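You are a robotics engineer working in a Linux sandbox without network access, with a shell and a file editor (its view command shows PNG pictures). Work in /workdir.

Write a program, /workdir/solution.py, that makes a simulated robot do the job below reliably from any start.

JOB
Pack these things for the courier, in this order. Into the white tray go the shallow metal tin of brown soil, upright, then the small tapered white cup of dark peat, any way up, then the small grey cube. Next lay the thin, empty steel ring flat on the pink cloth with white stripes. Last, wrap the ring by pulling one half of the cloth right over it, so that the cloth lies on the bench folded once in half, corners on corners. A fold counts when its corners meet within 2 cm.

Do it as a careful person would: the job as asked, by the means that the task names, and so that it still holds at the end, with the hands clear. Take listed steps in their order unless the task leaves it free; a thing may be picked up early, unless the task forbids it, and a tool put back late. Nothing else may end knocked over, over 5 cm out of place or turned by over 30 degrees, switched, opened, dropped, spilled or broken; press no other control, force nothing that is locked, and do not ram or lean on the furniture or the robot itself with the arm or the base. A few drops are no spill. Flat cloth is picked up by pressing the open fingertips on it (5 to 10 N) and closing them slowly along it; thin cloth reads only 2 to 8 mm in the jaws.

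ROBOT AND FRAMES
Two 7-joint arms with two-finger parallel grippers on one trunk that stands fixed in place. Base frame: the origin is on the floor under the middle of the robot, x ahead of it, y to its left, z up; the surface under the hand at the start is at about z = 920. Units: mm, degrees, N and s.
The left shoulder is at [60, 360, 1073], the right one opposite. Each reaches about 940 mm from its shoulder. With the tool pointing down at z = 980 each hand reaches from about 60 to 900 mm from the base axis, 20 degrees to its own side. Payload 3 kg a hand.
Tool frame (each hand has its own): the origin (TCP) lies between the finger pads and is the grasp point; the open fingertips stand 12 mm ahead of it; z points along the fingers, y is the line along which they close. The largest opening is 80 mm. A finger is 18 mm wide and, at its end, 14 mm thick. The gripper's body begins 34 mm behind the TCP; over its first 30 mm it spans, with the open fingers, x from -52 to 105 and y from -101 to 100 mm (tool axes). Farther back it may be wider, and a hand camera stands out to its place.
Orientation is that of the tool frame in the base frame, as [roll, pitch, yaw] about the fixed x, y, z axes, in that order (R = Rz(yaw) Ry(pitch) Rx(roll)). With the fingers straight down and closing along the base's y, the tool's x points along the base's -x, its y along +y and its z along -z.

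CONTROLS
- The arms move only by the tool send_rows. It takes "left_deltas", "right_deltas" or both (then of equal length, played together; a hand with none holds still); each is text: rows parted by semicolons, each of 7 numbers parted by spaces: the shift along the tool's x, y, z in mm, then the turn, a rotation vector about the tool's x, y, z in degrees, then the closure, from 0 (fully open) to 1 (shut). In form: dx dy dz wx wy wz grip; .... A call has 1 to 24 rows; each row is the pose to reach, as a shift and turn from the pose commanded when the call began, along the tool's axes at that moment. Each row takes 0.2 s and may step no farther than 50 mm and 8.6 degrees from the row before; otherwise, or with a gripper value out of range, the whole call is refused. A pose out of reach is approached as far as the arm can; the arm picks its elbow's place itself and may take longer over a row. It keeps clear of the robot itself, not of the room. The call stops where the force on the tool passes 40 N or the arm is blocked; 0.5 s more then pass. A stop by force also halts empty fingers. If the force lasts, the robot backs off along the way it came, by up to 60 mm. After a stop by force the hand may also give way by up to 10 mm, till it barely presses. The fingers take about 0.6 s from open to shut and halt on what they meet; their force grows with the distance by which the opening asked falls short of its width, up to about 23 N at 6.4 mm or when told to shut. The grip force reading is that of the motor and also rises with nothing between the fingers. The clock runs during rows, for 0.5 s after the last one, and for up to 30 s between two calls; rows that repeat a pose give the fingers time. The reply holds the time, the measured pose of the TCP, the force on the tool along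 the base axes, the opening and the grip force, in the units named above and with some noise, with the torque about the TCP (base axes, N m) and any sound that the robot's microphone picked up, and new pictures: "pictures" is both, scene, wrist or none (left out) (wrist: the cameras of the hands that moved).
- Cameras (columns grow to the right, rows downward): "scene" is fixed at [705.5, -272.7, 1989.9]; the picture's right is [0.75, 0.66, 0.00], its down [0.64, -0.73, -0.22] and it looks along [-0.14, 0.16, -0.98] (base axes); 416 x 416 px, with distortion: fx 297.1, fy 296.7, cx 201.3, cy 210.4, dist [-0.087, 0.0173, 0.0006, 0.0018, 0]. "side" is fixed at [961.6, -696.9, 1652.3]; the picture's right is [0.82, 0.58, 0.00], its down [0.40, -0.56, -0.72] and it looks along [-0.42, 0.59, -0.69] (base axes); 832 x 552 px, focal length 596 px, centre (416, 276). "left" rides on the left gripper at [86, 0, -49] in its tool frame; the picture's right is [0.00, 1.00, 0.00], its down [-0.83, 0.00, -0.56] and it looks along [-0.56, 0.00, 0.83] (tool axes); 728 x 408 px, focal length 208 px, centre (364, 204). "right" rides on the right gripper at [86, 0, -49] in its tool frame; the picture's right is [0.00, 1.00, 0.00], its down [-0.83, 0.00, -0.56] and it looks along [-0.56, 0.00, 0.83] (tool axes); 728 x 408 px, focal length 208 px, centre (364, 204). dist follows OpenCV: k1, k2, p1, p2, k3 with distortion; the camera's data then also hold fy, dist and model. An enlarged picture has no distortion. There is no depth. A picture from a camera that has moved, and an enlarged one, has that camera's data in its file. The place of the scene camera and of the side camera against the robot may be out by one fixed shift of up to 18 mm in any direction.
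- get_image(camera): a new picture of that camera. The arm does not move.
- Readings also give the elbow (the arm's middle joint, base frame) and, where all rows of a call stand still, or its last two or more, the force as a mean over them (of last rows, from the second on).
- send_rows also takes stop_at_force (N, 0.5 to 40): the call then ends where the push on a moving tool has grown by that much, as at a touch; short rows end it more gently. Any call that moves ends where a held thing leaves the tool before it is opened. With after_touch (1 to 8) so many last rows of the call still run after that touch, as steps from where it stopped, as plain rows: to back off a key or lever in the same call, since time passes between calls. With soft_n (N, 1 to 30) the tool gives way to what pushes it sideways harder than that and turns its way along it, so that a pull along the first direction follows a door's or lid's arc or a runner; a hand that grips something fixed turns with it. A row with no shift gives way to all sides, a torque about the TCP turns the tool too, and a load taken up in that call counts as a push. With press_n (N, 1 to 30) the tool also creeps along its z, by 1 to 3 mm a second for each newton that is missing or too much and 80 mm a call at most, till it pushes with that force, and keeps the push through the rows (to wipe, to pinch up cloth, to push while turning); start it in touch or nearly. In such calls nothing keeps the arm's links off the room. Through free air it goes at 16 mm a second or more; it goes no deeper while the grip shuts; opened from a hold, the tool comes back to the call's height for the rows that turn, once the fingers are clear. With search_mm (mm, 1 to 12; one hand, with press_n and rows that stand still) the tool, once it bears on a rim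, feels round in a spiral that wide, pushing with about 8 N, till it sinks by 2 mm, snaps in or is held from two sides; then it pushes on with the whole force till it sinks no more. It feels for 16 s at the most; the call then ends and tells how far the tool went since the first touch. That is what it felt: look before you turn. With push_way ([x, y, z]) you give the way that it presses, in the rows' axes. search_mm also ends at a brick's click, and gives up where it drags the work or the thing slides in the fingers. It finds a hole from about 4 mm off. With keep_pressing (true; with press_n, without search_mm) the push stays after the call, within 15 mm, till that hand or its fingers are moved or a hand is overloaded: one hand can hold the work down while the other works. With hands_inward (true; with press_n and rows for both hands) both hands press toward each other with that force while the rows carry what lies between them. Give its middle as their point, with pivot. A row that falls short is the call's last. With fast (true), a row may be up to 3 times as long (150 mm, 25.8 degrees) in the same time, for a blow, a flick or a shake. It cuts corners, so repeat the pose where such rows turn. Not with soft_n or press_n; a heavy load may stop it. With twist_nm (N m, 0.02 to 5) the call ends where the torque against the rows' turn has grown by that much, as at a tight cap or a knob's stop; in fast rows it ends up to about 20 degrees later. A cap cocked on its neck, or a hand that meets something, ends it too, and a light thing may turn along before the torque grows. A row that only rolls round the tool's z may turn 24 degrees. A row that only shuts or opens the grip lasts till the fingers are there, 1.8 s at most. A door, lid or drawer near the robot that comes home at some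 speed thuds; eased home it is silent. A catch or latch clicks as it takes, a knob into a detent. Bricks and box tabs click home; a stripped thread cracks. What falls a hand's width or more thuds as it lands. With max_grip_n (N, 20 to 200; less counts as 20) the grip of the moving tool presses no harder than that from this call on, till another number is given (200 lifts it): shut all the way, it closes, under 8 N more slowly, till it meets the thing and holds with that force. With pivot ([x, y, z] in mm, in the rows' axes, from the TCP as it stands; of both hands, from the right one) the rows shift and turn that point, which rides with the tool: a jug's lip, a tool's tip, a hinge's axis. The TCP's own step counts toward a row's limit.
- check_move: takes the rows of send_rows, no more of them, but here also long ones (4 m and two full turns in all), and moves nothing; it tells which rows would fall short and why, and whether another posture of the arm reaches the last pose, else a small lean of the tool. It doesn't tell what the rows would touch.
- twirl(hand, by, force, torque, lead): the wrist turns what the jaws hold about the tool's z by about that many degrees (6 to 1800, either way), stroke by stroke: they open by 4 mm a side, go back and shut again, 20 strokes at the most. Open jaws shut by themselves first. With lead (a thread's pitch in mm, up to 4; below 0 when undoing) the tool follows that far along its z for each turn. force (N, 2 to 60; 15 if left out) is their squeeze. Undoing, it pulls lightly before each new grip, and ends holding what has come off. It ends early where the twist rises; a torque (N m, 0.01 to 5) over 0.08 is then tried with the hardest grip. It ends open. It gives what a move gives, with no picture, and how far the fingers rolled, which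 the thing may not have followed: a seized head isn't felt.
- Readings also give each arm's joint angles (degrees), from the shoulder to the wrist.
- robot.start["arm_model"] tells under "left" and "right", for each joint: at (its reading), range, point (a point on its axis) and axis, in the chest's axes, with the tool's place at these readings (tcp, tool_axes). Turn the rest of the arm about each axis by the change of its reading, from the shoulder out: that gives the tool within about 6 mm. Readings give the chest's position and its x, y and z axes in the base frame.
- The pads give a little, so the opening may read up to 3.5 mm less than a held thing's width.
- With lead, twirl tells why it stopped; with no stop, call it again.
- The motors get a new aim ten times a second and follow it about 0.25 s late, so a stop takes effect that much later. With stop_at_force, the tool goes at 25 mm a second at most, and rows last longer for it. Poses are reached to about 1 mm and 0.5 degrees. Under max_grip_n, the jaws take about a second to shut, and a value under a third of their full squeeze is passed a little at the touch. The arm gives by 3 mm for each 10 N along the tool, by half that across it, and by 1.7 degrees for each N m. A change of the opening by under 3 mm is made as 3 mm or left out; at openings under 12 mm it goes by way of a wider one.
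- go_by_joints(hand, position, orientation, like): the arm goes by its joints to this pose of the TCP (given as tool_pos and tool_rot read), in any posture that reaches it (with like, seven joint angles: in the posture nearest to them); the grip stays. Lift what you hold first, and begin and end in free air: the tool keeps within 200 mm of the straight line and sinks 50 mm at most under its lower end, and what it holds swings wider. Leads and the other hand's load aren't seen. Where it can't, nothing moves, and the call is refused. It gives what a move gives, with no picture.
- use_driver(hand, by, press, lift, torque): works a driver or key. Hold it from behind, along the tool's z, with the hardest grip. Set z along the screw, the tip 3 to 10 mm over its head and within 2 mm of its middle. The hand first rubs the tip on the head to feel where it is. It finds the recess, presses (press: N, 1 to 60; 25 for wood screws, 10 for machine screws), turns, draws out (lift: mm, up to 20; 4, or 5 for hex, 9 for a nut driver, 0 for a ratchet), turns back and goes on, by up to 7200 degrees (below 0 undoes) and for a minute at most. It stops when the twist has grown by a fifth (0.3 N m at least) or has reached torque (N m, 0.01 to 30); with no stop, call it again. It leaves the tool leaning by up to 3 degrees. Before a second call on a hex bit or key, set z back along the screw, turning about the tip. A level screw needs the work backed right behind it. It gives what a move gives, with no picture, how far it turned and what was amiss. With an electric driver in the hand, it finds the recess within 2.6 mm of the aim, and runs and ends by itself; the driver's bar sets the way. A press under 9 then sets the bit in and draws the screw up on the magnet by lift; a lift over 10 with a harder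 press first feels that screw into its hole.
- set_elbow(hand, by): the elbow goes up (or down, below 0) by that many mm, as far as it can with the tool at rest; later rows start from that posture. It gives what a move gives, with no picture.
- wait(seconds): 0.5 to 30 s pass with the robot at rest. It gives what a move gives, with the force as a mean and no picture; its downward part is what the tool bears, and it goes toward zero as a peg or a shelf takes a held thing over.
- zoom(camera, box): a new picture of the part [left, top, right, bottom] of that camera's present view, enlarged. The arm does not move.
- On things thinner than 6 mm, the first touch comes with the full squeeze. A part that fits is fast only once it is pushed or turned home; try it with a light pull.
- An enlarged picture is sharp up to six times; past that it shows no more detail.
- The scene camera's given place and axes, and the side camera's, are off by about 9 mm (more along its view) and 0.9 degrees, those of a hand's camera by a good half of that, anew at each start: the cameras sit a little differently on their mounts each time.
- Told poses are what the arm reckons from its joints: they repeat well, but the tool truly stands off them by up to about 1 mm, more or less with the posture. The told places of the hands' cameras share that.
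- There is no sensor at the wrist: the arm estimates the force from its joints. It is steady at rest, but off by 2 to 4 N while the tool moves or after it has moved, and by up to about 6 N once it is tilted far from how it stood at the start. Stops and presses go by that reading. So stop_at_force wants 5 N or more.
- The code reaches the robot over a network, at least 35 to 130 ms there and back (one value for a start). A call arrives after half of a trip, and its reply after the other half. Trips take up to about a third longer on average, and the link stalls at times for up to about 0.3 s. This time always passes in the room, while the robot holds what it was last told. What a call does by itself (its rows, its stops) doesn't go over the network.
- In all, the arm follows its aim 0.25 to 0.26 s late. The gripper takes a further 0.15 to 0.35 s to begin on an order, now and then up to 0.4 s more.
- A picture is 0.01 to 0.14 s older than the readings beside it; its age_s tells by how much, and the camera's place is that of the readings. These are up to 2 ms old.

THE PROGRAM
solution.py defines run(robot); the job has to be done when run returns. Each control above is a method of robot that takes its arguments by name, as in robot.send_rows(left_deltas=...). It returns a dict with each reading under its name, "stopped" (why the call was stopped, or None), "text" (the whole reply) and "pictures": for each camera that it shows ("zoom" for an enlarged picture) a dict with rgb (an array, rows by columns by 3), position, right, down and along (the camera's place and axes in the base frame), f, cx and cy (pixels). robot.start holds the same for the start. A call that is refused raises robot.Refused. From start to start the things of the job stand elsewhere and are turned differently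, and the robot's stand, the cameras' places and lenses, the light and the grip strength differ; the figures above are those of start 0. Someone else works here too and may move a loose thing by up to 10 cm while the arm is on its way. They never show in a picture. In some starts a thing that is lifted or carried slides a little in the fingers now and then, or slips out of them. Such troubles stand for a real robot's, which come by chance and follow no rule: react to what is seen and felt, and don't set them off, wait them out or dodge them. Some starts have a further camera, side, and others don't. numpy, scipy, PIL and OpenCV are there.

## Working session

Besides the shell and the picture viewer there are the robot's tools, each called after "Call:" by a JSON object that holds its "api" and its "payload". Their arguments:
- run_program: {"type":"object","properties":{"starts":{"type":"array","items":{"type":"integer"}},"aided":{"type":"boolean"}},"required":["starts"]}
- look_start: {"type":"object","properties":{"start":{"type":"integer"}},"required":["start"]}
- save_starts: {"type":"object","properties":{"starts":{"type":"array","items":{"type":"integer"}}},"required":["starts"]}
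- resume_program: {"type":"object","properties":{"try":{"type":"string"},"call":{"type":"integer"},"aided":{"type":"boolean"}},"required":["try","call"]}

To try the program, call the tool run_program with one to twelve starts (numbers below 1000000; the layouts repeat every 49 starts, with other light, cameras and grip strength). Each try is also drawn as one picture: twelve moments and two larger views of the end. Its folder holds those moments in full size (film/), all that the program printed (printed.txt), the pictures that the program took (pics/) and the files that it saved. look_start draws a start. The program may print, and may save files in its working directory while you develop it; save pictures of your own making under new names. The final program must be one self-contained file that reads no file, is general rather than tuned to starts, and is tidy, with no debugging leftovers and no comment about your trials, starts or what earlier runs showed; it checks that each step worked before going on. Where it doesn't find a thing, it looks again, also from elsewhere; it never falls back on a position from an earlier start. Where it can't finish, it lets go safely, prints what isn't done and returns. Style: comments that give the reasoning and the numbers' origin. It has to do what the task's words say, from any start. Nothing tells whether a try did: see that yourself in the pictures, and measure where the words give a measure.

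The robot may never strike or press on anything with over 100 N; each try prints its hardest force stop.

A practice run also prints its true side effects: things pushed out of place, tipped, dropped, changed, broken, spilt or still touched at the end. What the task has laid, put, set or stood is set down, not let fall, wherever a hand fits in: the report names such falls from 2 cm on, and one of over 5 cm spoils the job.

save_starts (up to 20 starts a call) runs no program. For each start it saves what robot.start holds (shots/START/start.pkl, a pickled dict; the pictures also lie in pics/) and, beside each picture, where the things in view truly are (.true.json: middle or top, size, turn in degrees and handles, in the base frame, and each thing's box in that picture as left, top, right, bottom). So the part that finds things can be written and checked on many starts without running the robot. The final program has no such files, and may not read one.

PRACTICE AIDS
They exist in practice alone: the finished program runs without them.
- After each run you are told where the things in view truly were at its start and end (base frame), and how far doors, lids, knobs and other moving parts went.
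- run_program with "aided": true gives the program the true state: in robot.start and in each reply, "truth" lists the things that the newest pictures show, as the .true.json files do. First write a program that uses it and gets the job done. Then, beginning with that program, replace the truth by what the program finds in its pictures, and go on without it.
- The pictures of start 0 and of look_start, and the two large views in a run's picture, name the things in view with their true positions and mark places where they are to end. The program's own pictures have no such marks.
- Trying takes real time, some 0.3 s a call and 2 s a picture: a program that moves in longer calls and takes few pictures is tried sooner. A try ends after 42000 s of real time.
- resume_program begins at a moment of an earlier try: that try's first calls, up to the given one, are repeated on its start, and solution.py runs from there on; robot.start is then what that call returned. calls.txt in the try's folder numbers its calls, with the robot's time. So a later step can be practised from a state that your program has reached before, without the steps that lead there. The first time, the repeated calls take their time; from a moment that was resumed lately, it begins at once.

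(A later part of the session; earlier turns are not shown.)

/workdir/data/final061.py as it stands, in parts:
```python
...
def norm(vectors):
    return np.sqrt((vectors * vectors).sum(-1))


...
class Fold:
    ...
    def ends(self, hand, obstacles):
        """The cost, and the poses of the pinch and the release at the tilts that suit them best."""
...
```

Call:
{"api": "run_program", "payload": {"starts": [934,935,936,937,938,939,940,941,942,943,944,945]}}

```text
start 934: the program ran to its end; ended at 152 s after 113 calls; force stops 0; side effects: none; picture: runs/061_start934/film.png
truly, at the start (base frame, mm): wet soil tin middle [355.0, 73.0, 934.0], turned 78.0 degrees; sample tray middle [579.0, 181.0, 935.0], turned -177.0 degrees; peat crucible middle [333.0, 209.0, 940.0], turned 0.0 degrees; test mortar cube middle [488.0, 39.0, 945.0], turned -164.0 degrees; specimen ring middle [711.0, -220.0, 930.0], turned -103.0 degrees; dish cloth middle [511.0, -171.0, 921.0], its own corners [[355.0, -13.0, 921.0], [353.0, -315.0, 921.0], [657.0, -324.0, 921.0], [659.0, -21.0, 921.0]], 100% lying open; island right side top [600.0, -100.0, 920.0], turned -90.0 degrees; rubber bung middle [740.0, 190.0, 934.0], turned -90.0 degrees; red clay sample bag middle [870.0, 130.0, 929.0]; rubber stamp middle [930.0, -170.0, 959.0], turned 0.0 degrees
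truly, at the end (base frame, mm): wet soil tin middle [568.0, 146.0, 938.0], turned 48.0 degrees; sample tray middle [579.0, 181.0, 935.0], turned -177.0 degrees; peat crucible middle [551.0, 212.0, 944.0], turned 0.0 degrees; test mortar cube middle [628.0, 196.0, 949.0], turned -89.0 degrees; specimen ring middle [543.0, -167.0, 931.0], turned -103.0 degrees; dish cloth middle [574.0, -171.0, 925.0], its own corners [[655.0, -21.0, 923.0], [642.0, -319.0, 925.0], [645.0, -318.0, 921.0], [646.0, -17.0, 921.0]], 51% lying open; island right side top [600.0, -100.0, 920.0], turned -90.0 degrees; rubber bung middle [740.0, 190.0, 934.0], turned -90.0 degrees; red clay sample bag middle [870.0, 130.0, 929.0]
truly, parts that move: core cabinet left drawer slides from 0 (shut) to 360 (open) mm: 0 at the start, 0 to 0 on the way, 0 at the end; core cabinet right drawer slides from 0 (shut) to 360 (open) mm: 0 at the start, 0 to 0 on the way, 0 at the end
Done: finding the things.
Done: the tin into the tray.
Done: the cup into the tray.
Done: the cube into the tray.
Done: the ring onto the cloth.
Done: the fold over the ring.
Done: the last look at the tray.

start 935: the program ran to its end; ended at 165 s after 113 calls; force stops 0; side effects: none; picture: runs/061_start935/film.png
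truly, at the start (base frame, mm): wet soil tin middle [771.0, 296.0, 934.0], turned -168.0 degrees; sample tray middle [779.0, 22.0, 935.0], turned -137.0 degrees; peat crucible middle [655.0, -62.0, 940.0], turned 126.0 degrees; test mortar cube middle [653.0, 192.0, 945.0], turned -163.0 degrees; specimen ring middle [618.0, -486.0, 930.0], turned 2.0 degrees; dish cloth middle [523.0, -199.0, 921.0], its own corners [[525.0, 23.0, 921.0], [310.0, -190.0, 921.0], [519.0, -410.0, 921.0], [734.0, -198.0, 921.0]], 100% lying open; island right side top [636.0, -212.0, 920.0], turned -135.0 degrees; rubber stamp middle [820.0, -495.0, 959.0], turned -45.0 degrees
truly, at the end (base frame, mm): wet soil tin middle [748.0, 39.0, 938.0], turned -168.0 degrees; sample tray middle [779.0, 22.0, 935.0], turned -137.0 degrees; peat crucible middle [784.0, -20.0, 944.0], turned -114.0 degrees; test mortar cube middle [815.0, 40.0, 949.0], turned 107.0 degrees; specimen ring middle [495.0, -221.0, 931.0], turned 3.0 degrees; dish cloth middle [474.0, -244.0, 925.0], its own corners [[312.0, -180.0, 925.0], [317.0, -180.0, 921.0], [521.0, -402.0, 921.0], [517.0, -399.0, 928.0]], 51% lying open; island right side top [636.0, -212.0, 920.0], turned -135.0 degrees; rubber bung middle [936.0, -101.0, 934.0], turned -135.0 degrees
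truly, parts that move: core cabinet right drawer slides from 0 (shut) to 360 (open) mm: 0 at the start, 0 to 0 on the way, 0 at the end
Done: finding the things.
Done: the tin into the tray.
Done: the cup into the tray.
Done: the cube into the tray.
Done: the ring onto the cloth.
Done: the fold over the ring.
Done: the last look at the tray.

start 936: the program ran to its end; ended at 190 s after 131 calls; force stops 0; side effects: none; picture: runs/061_start936/film.png
truly, at the start (base frame, mm): wet soil tin middle [435.0, 191.0, 934.0], turned 81.0 degrees; sample tray middle [605.0, 225.0, 935.0], turned -177.0 degrees; peat crucible middle [359.0, 47.0, 940.0], turned 7.0 degrees; test mortar cube middle [424.0, 267.0, 945.0], turned -11.0 degrees; specimen ring middle [767.0, 125.0, 930.0], turned -51.0 degrees; dish cloth middle [561.0, -121.0, 921.0], its own corners [[405.0, 37.0, 921.0], [403.0, -265.0, 921.0], [707.0, -274.0, 921.0], [709.0, 29.0, 921.0]], 100% lying open; island right side top [650.0, -50.0, 920.0], turned -90.0 degrees; rubber bung middle [783.0, 240.0, 934.0], turned -90.0 degrees
truly, at the end (base frame, mm): wet soil tin middle [594.0, 190.0, 938.0], turned 94.0 degrees; sample tray middle [605.0, 225.0, 935.0], turned -177.0 degrees; peat crucible middle [577.0, 256.0, 944.0], turned -23.0 degrees; test mortar cube middle [653.0, 241.0, 949.0], turned -86.0 degrees; specimen ring middle [524.0, -117.0, 931.0], turned -56.0 degrees; dish cloth middle [491.0, -119.0, 925.0], its own corners [[419.0, 39.0, 921.0], [415.0, -263.0, 921.0], [411.0, -263.0, 926.0], [424.0, 34.0, 924.0]], 50% lying open; island right side top [650.0, -50.0, 920.0], turned -90.0 degrees; rubber bung middle [783.0, 240.0, 934.0], turned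 -90.0 degrees; red clay sample bag middle [920.0, 180.0, 929.0]
truly, parts that move: core cabinet left drawer slides from 0 (shut) to 360 (open) mm: 0 at the start, 0 to 0 on the way, 0 at the end; core cabinet right drawer slides from 0 (shut) to 360 (open) mm: 0 at the start, 0 to 0 on the way, 0 at the end
Done: finding the things.
Trying again: a move was cut short (stopped in row 6 (left hand): the held thing left the tool; the commanded pose is now the measured one).
Done: the tin into the tray.
Done: the cup into the tray.
Done: the cube into the tray.
Done: the ring onto the cloth.
Done: the fold over the ring.
Done: the last look at the tray.

start 937: the program ran to its end; ended at 172 s after 113 calls; force stops 0; side effects: none; picture: runs/061_start937/film.png
truly, at the start (base frame, mm): wet soil tin middle [341.0, 278.0, 934.0], turned 123.0 degrees; sample tray middle [575.0, 180.0, 935.0], turned -90.0 degrees; peat crucible middle [321.0, 138.0, 940.0], turned 116.0 degrees; test mortar cube middle [431.0, 116.0, 945.0], turned -66.0 degrees; specimen ring middle [814.0, -5.0, 930.0], turned 180.0 degrees; dish cloth middle [511.0, -121.0, 921.0], its own corners [[355.0, 37.0, 921.0], [353.0, -265.0, 921.0], [657.0, -274.0, 921.0], [659.0, 29.0, 921.0]], 100% lying open; island right side top [600.0, -50.0, 920.0], turned -90.0 degrees; rubber bung middle [735.0, 240.0, 934.0], turned -90.0 degrees; rubber stamp middle [930.0, -120.0, 959.0], turned 0.0 degrees
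truly, at the end (base frame, mm): wet soil tin middle [540.0, 167.0, 938.0], turned 108.0 degrees; sample tray middle [575.0, 180.0, 935.0], turned -90.0 degrees; peat crucible middle [606.0, 154.0, 944.0], turned 145.0 degrees; test mortar cube middle [588.0, 230.0, 949.0], turned 175.0 degrees; specimen ring middle [539.0, -118.0, 931.0], turned 179.0 degrees; dish cloth middle [571.0, -122.0, 925.0], its own corners [[650.0, 29.0, 923.0], [639.0, -268.0, 924.0], [644.0, -271.0, 921.0], [646.0, 31.0, 921.0]], 52% lying open; island right side top [600.0, -50.0, 920.0], turned -90.0 degrees; rubber bung middle [735.0, 240.0, 934.0], turned -90.0 degrees; red clay sample bag middle [870.0, 180.0, 929.0]
truly, parts that move: core cabinet left drawer slides from 0 (shut) to 360 (open) mm: 0 at the start, 0 to 0 on the way, 0 at the end; core cabinet right drawer slides from 0 (shut) to 360 (open) mm: 0 at the start, 0 to 0 on the way, 0 at the end
Done: finding the things.
Done: the tin into the tray.
Done: the cup into the tray.
Done: the cube into the tray.
Done: the ring onto the cloth.
Done: the fold over the ring.
Done: the last look at the tray.

start 938: the program ran to its end; ended at 151 s after 114 calls; force stops 0; side effects: none; picture: runs/061_start938/film.png
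truly, at the start (base frame, mm): wet soil tin middle [370.0, 146.0, 934.0], turned 5.0 degrees; sample tray middle [565.0, 207.0, 935.0], turned -84.0 degrees; peat crucible middle [322.0, 54.0, 940.0], turned 109.0 degrees; test mortar cube middle [415.0, 290.0, 945.0], turned -90.0 degrees; specimen ring middle [821.0, -251.0, 930.0], turned -172.0 degrees; dish cloth middle [511.0, -121.0, 921.0], its own corners [[355.0, 37.0, 921.0], [353.0, -265.0, 921.0], [657.0, -274.0, 921.0], [659.0, 29.0, 921.0]], 100% lying open; island right side top [600.0, -50.0, 920.0], turned -90.0 degrees; rubber bung middle [718.0, 240.0, 934.0], turned -90.0 degrees; rubber stamp middle [930.0, -120.0, 959.0], turned 0.0 degrees
truly, at the end (base frame, mm): wet soil tin middle [531.0, 198.0, 938.0], turned -9.0 degrees; sample tray middle [565.0, 207.0, 935.0], turned -84.0 degrees; peat crucible middle [598.0, 185.0, 944.0], turned 154.0 degrees; test mortar cube middle [581.0, 249.0, 949.0], turned 58.0 degrees; specimen ring middle [549.0, -117.0, 931.0], turned -178.0 degrees; dish cloth middle [579.0, -119.0, 925.0], its own corners [[656.0, 36.0, 928.0], [654.0, -262.0, 926.0], [647.0, -269.0, 921.0], [648.0, 33.0, 921.0]], 51% lying open; island right side top [600.0, -50.0, 920.0], turned -90.0 degrees; rubber bung middle [718.0, 240.0, 934.0], turned -90.0 degrees; red clay sample bag middle [870.0, 180.0, 929.0]
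truly, parts that move: core cabinet left drawer slides from 0 (shut) to 360 (open) mm: 0 at the start, 0 to 0 on the way, 0 at the end; core cabinet right drawer slides from 0 (shut) to 360 (open) mm: 0 at the start, 0 to 0 on the way, 0 at the end
Done: finding the things.
Done: the tin into the tray.
Done: the cup into the tray.
Done: the cube into the tray.
Done: the ring onto the cloth.
Done: the fold over the ring.
Done: the last look at the tray.

start 939: the program ran to its end; ended at 223 s after 163 calls; force stops 0; side effects: none; picture: runs/061_start939/film.png
truly, at the start (base frame, mm): wet soil tin middle [427.0, 231.0, 934.0], turned 33.0 degrees; sample tray middle [604.0, 269.0, 935.0], turned 176.0 degrees; peat crucible middle [442.0, 126.0, 940.0], turned -147.0 degrees; test mortar cube middle [399.0, 320.0, 945.0], turned -71.0 degrees; specimen ring middle [762.0, 41.0, 930.0], turned -120.0 degrees; dish cloth middle [561.0, -71.0, 921.0], its own corners [[405.0, 87.0, 921.0], [403.0, -215.0, 921.0], [707.0, -224.0, 921.0], [709.0, 79.0, 921.0]], 100% lying open; island right side top [650.0, 0.0, 920.0], turned -90.0 degrees; rubber bung middle [740.0, 264.0, 934.0], turned -90.0 degrees; rubber stamp middle [980.0, -70.0, 959.0], turned 0.0 degrees
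truly, at the end (base frame, mm): wet soil tin middle [618.0, 245.0, 938.0], turned -27.0 degrees; sample tray middle [604.0, 269.0, 935.0], turned 176.0 degrees; peat crucible middle [579.0, 304.0, 944.0], turned 168.0 degrees; test mortar cube middle [552.0, 242.0, 949.0], turned -68.0 degrees; specimen ring middle [524.0, -67.0, 931.0], turned -120.0 degrees; dish cloth middle [490.0, -69.0, 925.0], its own corners [[419.0, 88.0, 921.0], [415.0, -214.0, 921.0], [412.0, -214.0, 930.0], [424.0, 83.0, 924.0]], 51% lying open; island right side top [650.0, 0.0, 920.0], turned -90.0 degrees; rubber bung middle [740.0, 264.0, 934.0], turned -90.0 degrees; red clay sample bag middle [920.0, 230.0, 929.0]
truly, parts that move: core cabinet left drawer slides from 0 (shut) to 360 (open) mm: 0 at the start, 0 to 0 on the way, 0 at the end; core cabinet right drawer slides from 0 (shut) to 360 (open) mm: 0 at the start, 0 to 0 on the way, 0 at the end
Done: finding the things.
Done: the tin into the tray.
Done: the cup into the tray.
Trying again: a move was cut short (stopped in row 3 (left hand): the held thing left the tool; the commanded pose is now the measured one).
Trying again: a move was cut short (stopped in row 8 (left hand): the held thing left the tool; the commanded pose is now the measured one).
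Done: the cube into the tray.
Done: the ring onto the cloth.
Done: the fold over the ring.
Done: the last look at the tray.

start 940: the program ran to its end; ended at 152 s after 113 calls; force stops 0; side effects: none; picture: runs/061_start940/film.png
truly, at the start (base frame, mm): wet soil tin middle [386.0, 245.0, 934.0], turned 62.0 degrees; sample tray middle [632.0, 190.0, 935.0], turned 171.0 degrees; peat crucible middle [381.0, 94.0, 940.0], turned -166.0 degrees; test mortar cube middle [486.0, 290.0, 945.0], turned -90.0 degrees; specimen ring middle [873.0, -73.0, 930.0], turned 34.0 degrees; dish cloth middle [561.0, -121.0, 921.0], its own corners [[405.0, 37.0, 921.0], [403.0, -265.0, 921.0], [707.0, -274.0, 921.0], [709.0, 29.0, 921.0]], 100% lying open; island right side top [650.0, -50.0, 920.0], turned -90.0 degrees; rubber bung middle [789.0, 240.0, 934.0], turned -90.0 degrees
truly, at the end (base frame, mm): wet soil tin middle [615.0, 159.0, 938.0], turned 108.0 degrees; sample tray middle [632.0, 190.0, 935.0], turned 171.0 degrees; peat crucible middle [612.0, 226.0, 944.0], turned 148.0 degrees; test mortar cube middle [684.0, 196.0, 949.0], turned 0.0 degrees; specimen ring middle [525.0, -117.0, 931.0], turned 31.0 degrees; dish cloth middle [491.0, -120.0, 925.0], its own corners [[418.0, 36.0, 921.0], [416.0, -266.0, 921.0], [413.0, -262.0, 931.0], [426.0, 34.0, 924.0]], 50% lying open; island right side top [650.0, -50.0, 920.0], turned -90.0 degrees; rubber bung middle [789.0, 240.0, 934.0], turned -90.0 degrees; red clay sample bag middle [920.0, 180.0, 929.0]
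truly, parts that move: core cabinet left drawer slides from 0 (shut) to 360 (open) mm: 0 at the start, 0 to 0 on the way, 0 at the end; core cabinet right drawer slides from 0 (shut) to 360 (open) mm: 0 at the start, 0 to 0 on the way, 0 at the end
Done: finding the things.
Done: the tin into the tray.
Done: the cup into the tray.
Done: the cube into the tray.
Done: the ring onto the cloth.
Done: the fold over the ring.
Done: the last look at the tray.

start 941: the program ran to its end; ended at 150 s after 113 calls; force stops 0; side effects: none; picture: runs/061_start941/film.png
truly, at the start (base frame, mm): wet soil tin middle [507.0, 245.0, 934.0], turned 175.0 degrees; sample tray middle [666.0, 157.0, 935.0], turned 108.0 degrees; peat crucible middle [431.0, 244.0, 940.0], turned -74.0 degrees; test mortar cube middle [434.0, 129.0, 945.0], turned -14.0 degrees; specimen ring middle [849.0, -229.0, 930.0], turned 162.0 degrees; dish cloth middle [611.0, -121.0, 921.0], its own corners [[455.0, 37.0, 921.0], [453.0, -265.0, 921.0], [757.0, -274.0, 921.0], [759.0, 29.0, 921.0]], 100% lying open; island right side top [700.0, -50.0, 920.0], turned -90.0 degrees; rubber bung middle [841.0, 240.0, 934.0], turned -90.0 degrees
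truly, at the end (base frame, mm): wet soil tin middle [637.0, 132.0, 938.0], turned 175.0 degrees; sample tray middle [666.0, 157.0, 935.0], turned 108.0 degrees; peat crucible middle [702.0, 140.0, 944.0], turned -30.0 degrees; test mortar cube middle [661.0, 204.0, 949.0], turned -74.0 degrees; specimen ring middle [574.0, -117.0, 931.0], turned 162.0 degrees; dish cloth middle [540.0, -119.0, 925.0], its own corners [[469.0, 39.0, 921.0], [464.0, -263.0, 921.0], [461.0, -263.0, 926.0], [474.0, 34.0, 924.0]], 51% lying open; island right side top [700.0, -50.0, 920.0], turned -90.0 degrees; rubber bung middle [841.0, 240.0, 934.0], turned -90.0 degrees; red clay sample bag middle [970.0, 180.0, 929.0]
truly, parts that move: core cabinet left drawer slides from 0 (shut) to 360 (open) mm: 0 at the start, 0 to 0 on the way, 0 at the end; core cabinet right drawer slides from 0 (shut) to 360 (open) mm: 0 at the start, 0 to 0 on the way, 0 at the end
Done: finding the things.
Done: the tin into the tray.
Done: the cup into the tray.
Done: the cube into the tray.
Done: the ring onto the cloth.
Done: the fold over the ring.
Done: the last look at the tray.

start 942: the program ran to its end; ended at 176 s after 114 calls; force stops 0; side effects: none; picture: runs/061_start942/film.png
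truly, at the start (base frame, mm): wet soil tin middle [756.0, 366.0, 934.0], turned 118.0 degrees; sample tray middle [817.0, 63.0, 935.0], turned 135.0 degrees; peat crucible middle [583.0, 92.0, 940.0], turned -159.0 degrees; test mortar cube middle [713.0, 268.0, 945.0], turned 0.0 degrees; specimen ring middle [836.0, -189.0, 930.0], turned -169.0 degrees; dish cloth middle [523.0, -129.0, 921.0], its own corners [[525.0, 94.0, 921.0], [310.0, -119.0, 921.0], [519.0, -339.0, 921.0], [734.0, -127.0, 921.0]], 100% lying open; island right side top [636.0, -141.0, 920.0], turned -135.0 degrees; rubber stamp middle [820.0, -424.0, 959.0], turned -45.0 degrees
truly, at the end (base frame, mm): wet soil tin middle [783.0, 47.0, 938.0], turned -137.0 degrees; sample tray middle [817.0, 63.0, 935.0], turned 135.0 degrees; peat crucible middle [822.0, 104.0, 944.0], turned 81.0 degrees; test mortar cube middle [856.0, 45.0, 949.0], turned -16.0 degrees; specimen ring middle [499.0, -148.0, 931.0], turned -168.0 degrees; dish cloth middle [479.0, -173.0, 925.0], its own corners [[317.0, -112.0, 924.0], [320.0, -112.0, 921.0], [529.0, -331.0, 921.0], [528.0, -326.0, 925.0]], 51% lying open; island right side top [636.0, -141.0, 920.0], turned -135.0 degrees; rubber bung middle [938.0, -33.0, 934.0], turned -135.0 degrees
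Done: finding the things.
Done: the tin into the tray.
Done: the cup into the tray.
Done: the cube into the tray.
Done: the ring onto the cloth.
Done: the fold over the ring.
Done: the last look at the tray.

start 943: the program ran to its end; ended at 152 s after 113 calls; force stops 0; side effects: none; picture: runs/061_start943/film.png
truly, at the start (base frame, mm): wet soil tin middle [581.0, 191.0, 934.0], turned 154.0 degrees; sample tray middle [760.0, 75.0, 935.0], turned 135.0 degrees; peat crucible middle [496.0, 105.0, 940.0], turned 100.0 degrees; test mortar cube middle [663.0, 325.0, 945.0], turned -38.0 degrees; specimen ring middle [545.0, -333.0, 930.0], turned -16.0 degrees; dish cloth middle [452.0, -129.0, 921.0], its own corners [[455.0, 93.0, 921.0], [239.0, -119.0, 921.0], [448.0, -340.0, 921.0], [664.0, -127.0, 921.0]], 100% lying open; island right side top [566.0, -141.0, 920.0], turned -135.0 degrees; rubber stamp middle [750.0, -424.0, 959.0], turned -45.0 degrees
truly, at the end (base frame, mm): wet soil tin middle [731.0, 52.0, 938.0], turned -160.0 degrees; sample tray middle [760.0, 75.0, 935.0], turned 135.0 degrees; peat crucible middle [763.0, 114.0, 944.0], turned 175.0 degrees; test mortar cube middle [803.0, 49.0, 949.0], turned -38.0 degrees; specimen ring middle [432.0, -98.0, 931.0], turned -19.0 degrees; dish cloth middle [405.0, -77.0, 925.0], its own corners [[465.0, 85.0, 921.0], [248.0, -126.0, 921.0], [248.0, -123.0, 926.0], [470.0, 78.0, 924.0]], 50% lying open; island right side top [566.0, -141.0, 920.0], turned -135.0 degrees; rubber bung middle [851.0, -16.0, 934.0], turned -135.0 degrees
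truly, parts that move: core cabinet left drawer slides from 0 (shut) to 360 (open) mm: 0 at the start, 0 to 0 on the way, 0 at the end; core cabinet right drawer slides from 0 (shut) to 360 (open) mm: 0 at the start, 0 to 0 on the way, 0 at the end
Done: finding the things.
Done: the tin into the tray.
Done: the cup into the tray.
Done: the cube into the tray.
Done: the ring onto the cloth.
Done: the fold over the ring.
Done: the last look at the tray.

start 944: the program ran to its end; ended at 186 s after 133 calls; force stops 0; side effects: none; picture: runs/061_start944/film.png
truly, at the start (base frame, mm): wet soil tin middle [325.0, 236.0, 934.0], turned 63.0 degrees; sample tray middle [546.0, 180.0, 935.0], turned -90.0 degrees; peat crucible middle [307.0, 128.0, 940.0], turned 90.0 degrees; test mortar cube middle [391.0, 126.0, 945.0], turned -41.0 degrees; specimen ring middle [810.0, -116.0, 930.0], turned -84.0 degrees; dish cloth middle [511.0, -121.0, 921.0], its own corners [[355.0, 37.0, 921.0], [353.0, -265.0, 921.0], [657.0, -274.0, 921.0], [659.0, 29.0, 921.0]], 100% lying open; island right side top [600.0, -50.0, 920.0], turned -90.0 degrees; rubber stamp middle [930.0, -120.0, 959.0], turned 0.0 degrees; rubber bung middle [706.0, 240.0, 934.0], turned -90.0 degrees
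truly, at the end (base frame, mm): wet soil tin middle [513.0, 177.0, 938.0], turned 154.0 degrees; sample tray middle [546.0, 180.0, 935.0], turned -90.0 degrees; peat crucible middle [576.0, 155.0, 944.0], turned 105.0 degrees; test mortar cube middle [563.0, 226.0, 949.0], turned -87.0 degrees; specimen ring middle [540.0, -119.0, 931.0], turned -84.0 degrees; dish cloth middle [572.0, -121.0, 925.0], its own corners [[650.0, 30.0, 924.0], [640.0, -267.0, 924.0], [644.0, -271.0, 921.0], [646.0, 30.0, 921.0]], 51% lying open; island right side top [600.0, -50.0, 920.0], turned -90.0 degrees; rubber bung middle [706.0, 240.0, 934.0], turned -90.0 degrees; red clay sample bag middle [870.0, 180.0, 929.0]
truly, parts that move: core cabinet left drawer slides from 0 (shut) to 360 (open) mm: 0 at the start, 0 to 0 on the way, 0 at the end; core cabinet right drawer slides from 0 (shut) to 360 (open) mm: 0 at the start, 0 to 0 on the way, 0 at the end
Done: finding the things.
Trying again: a move was cut short (stopped in row 12 (left hand): the held thing left the tool; the commanded pose is now the measured one).
Done: the tin into the tray.
Done: the cup into the tray.
Done: the cube into the tray.
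Done: the ring onto the cloth.
Done: the fold over the ring.
Done: the last look at the tray.

start 945: the program ran to its end; ended at 162 s after 113 calls; force stops 0; side effects: none; picture: runs/061_start945/film.png
truly, at the start (base frame, mm): wet soil tin middle [454.0, 220.0, 934.0], turned -78.0 degrees; sample tray middle [615.0, 222.0, 935.0], turned 85.0 degrees; peat crucible middle [379.0, 135.0, 940.0], turned -58.0 degrees; test mortar cube middle [472.0, 340.0, 945.0], turned -90.0 degrees; specimen ring middle [820.0, -98.0, 930.0], turned 96.0 degrees; dish cloth middle [561.0, -71.0, 921.0], its own corners [[405.0, 88.0, 921.0], [403.0, -215.0, 921.0], [707.0, -223.0, 921.0], [709.0, 79.0, 921.0]], 100% lying open; island right side top [650.0, 0.0, 920.0], turned -90.0 degrees; rubber bung middle [775.0, 290.0, 934.0], turned -90.0 degrees
truly, at the end (base frame, mm): wet soil tin middle [580.0, 212.0, 938.0], turned -122.0 degrees; sample tray middle [615.0, 222.0, 935.0], turned 85.0 degrees; peat crucible middle [643.0, 193.0, 944.0], turned -29.0 degrees; test mortar cube middle [633.0, 270.0, 949.0], turned -90.0 degrees; specimen ring middle [520.0, -67.0, 931.0], turned 96.0 degrees; dish cloth middle [488.0, -69.0, 925.0], its own corners [[418.0, 91.0, 921.0], [410.0, -211.0, 921.0], [418.0, -218.0, 930.0], [417.0, 80.0, 924.0]], 52% lying open; island right side top [650.0, 0.0, 920.0], turned -90.0 degrees; rubber bung middle [775.0, 290.0, 934.0], turned -90.0 degrees; red clay sample bag middle [920.0, 230.0, 929.0]
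truly, parts that move: core cabinet left drawer slides from 0 (shut) to 360 (open) mm: 0 at the start, 0 to 0 on the way, 0 at the end; core cabinet right drawer slides from 0 (shut) to 360 (open) mm: 0 at the start, 0 to 0 on the way, 0 at the end
Done: finding the things.
Done: the tin into the tray.
Done: the cup into the tray.
Done: the cube into the tray.
Done: the ring onto the cloth.
Done: the fold over the ring.
Done: the last look at the tray.
```

```bash
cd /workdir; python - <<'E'
import numpy as np, glob
from PIL import Image, ImageDraw
C={934:[[655,-21,923],[642,-319,925],[645,-318,921],[646,-17,921]],
935:[[312,-180,925],[317,-180,921],[521,-402,921],[517,-399,928]],
936:[[419,39,921],[415,-263,921],[411,-263,926],[424,34,924]],
937:[[650,29,923],[639,-268,924],[644,-271,921],[646,31,921]],
938:[[656,36,928],[654,-262,926],[647,-269,921],[648,33,921]],
939:[[419,88,921],[415,-214,921],[412,-214,930],[424,83,924]],
940:[[418,36,921],[416,-266,921],[413,-262,931],[426,34,924]],
941:[[469,39,921],[464,-263,921],[461,-263,926],[474,34,924]],
942:[[317,-112,924],[320,-112,921],[529,-331,921],[528,-326,925]],
943:[[465,85,921],[248,-126,921],[248,-123,926],[470,78,924]],
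944:[[650,30,924],[640,-267,924],[644,-271,921],[646,30,921]],
945:[[418,91,921],[410,-211,921],[418,-218,930],[417,80,924]]}
for s,c in C.items():
    c=np.array(c,float); d=np.linalg.norm(c[:,None]-c,axis=2)+1e3*np.eye(4); print(s, np.unique(d.min(1).round(1)))
W=Image.new('RGB',(1600,1200))
for i,s in enumerate(C):
    f=sorted(glob.glob(f'runs/061_start{s}/film/*'))[-1]
    im=Image.open(f).convert('RGB').resize((400,400)); ImageDraw.Draw(im).text((5,5),str(s),fill='yellow'); W.paste(im,((i%4)*400,(i//4)*400))
W.save('/tmp/ends.png')
E
cmp solution.py data/final061.py && cmp solution.py runs/061_start945/solution.py && echo same; grep -n "^import\|^from" solution.py
```

```text
934 [ 5.1 10. ]
935 [6.4 8.6]
936 [6.4 7.7]
937 [4.9 6.6]
938 [11.  11.1]
939 [7.7 9.5]
940 [ 8.8 11.2]
941 [5.8 7.7]
942 [4.2 6.5]
943 [5.8 9.1]
944 [5.  6.4]
945 [11.4 13.9]
same
13:import itertools
14:from contextlib import suppress
15:from dataclasses import dataclass, replace
17:import cv2
18:import numpy as np
19:from scipy.optimize import least_squares
20:from scipy.spatial import ConvexHull, cKDTree
21:from scipy.spatial.transform import Rotation
```

View /tmp/ends.png

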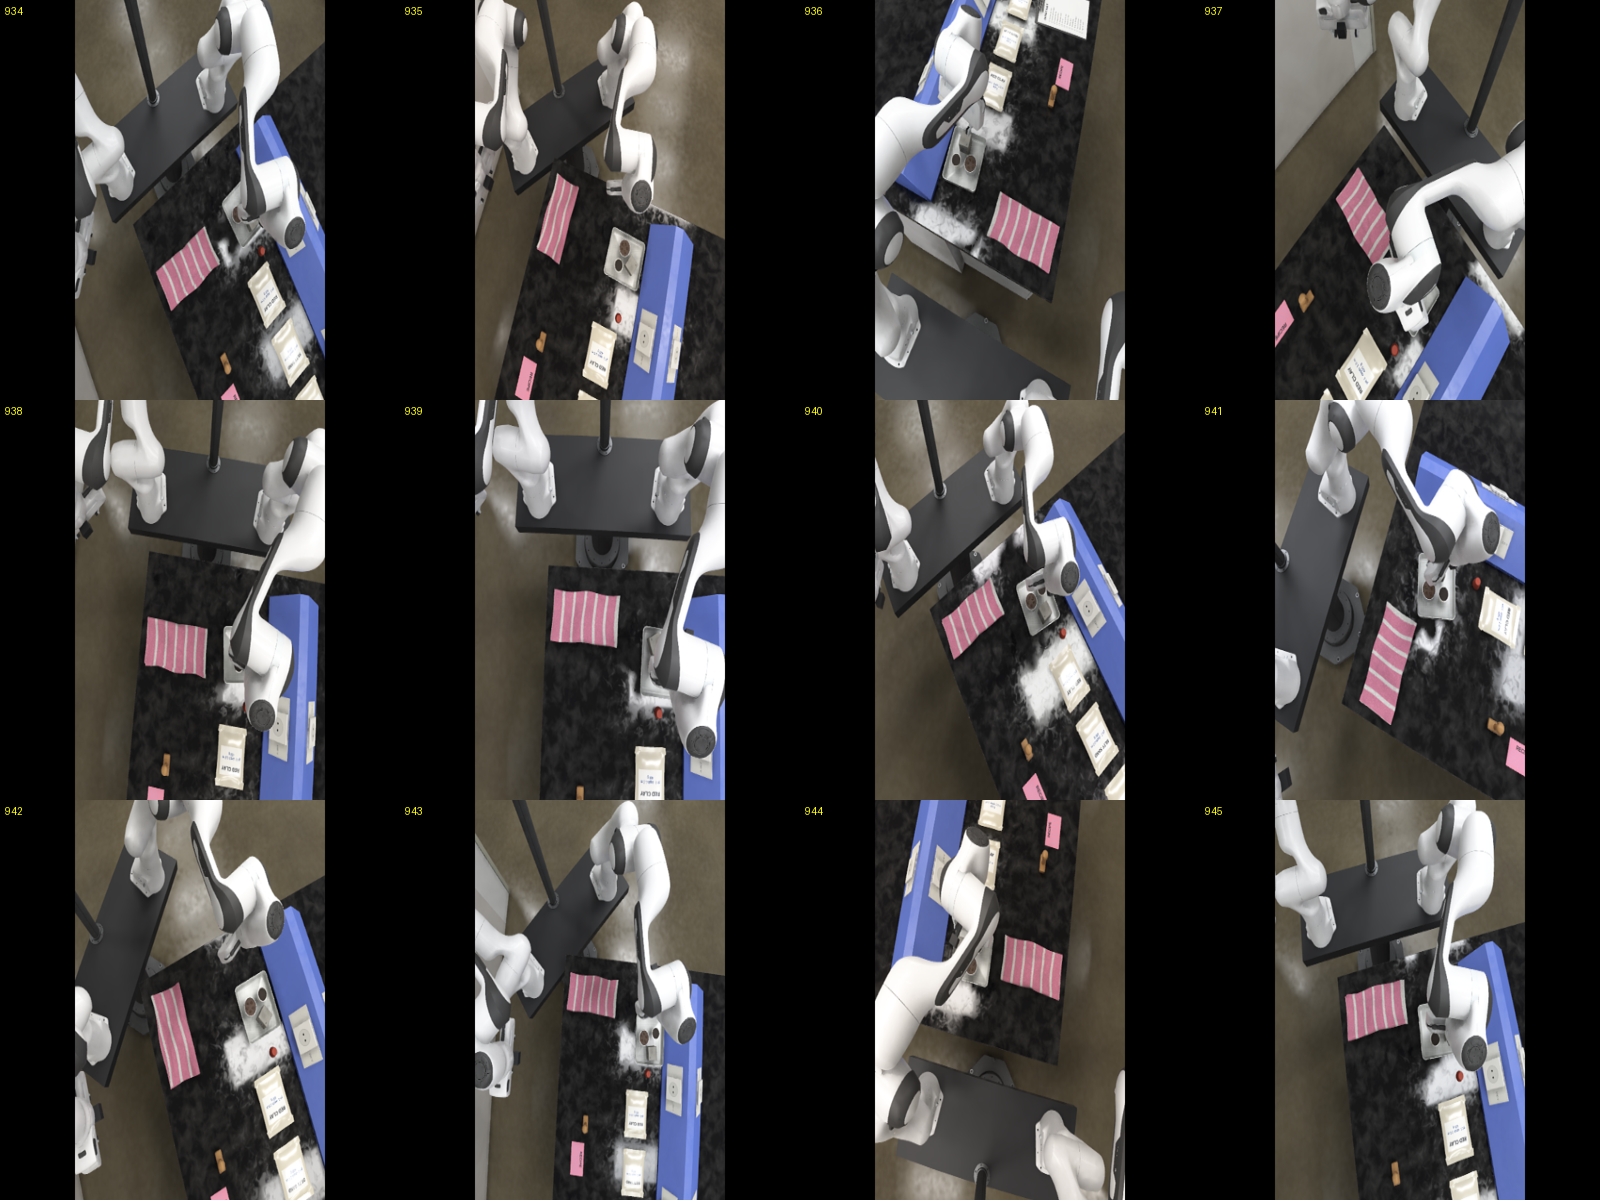

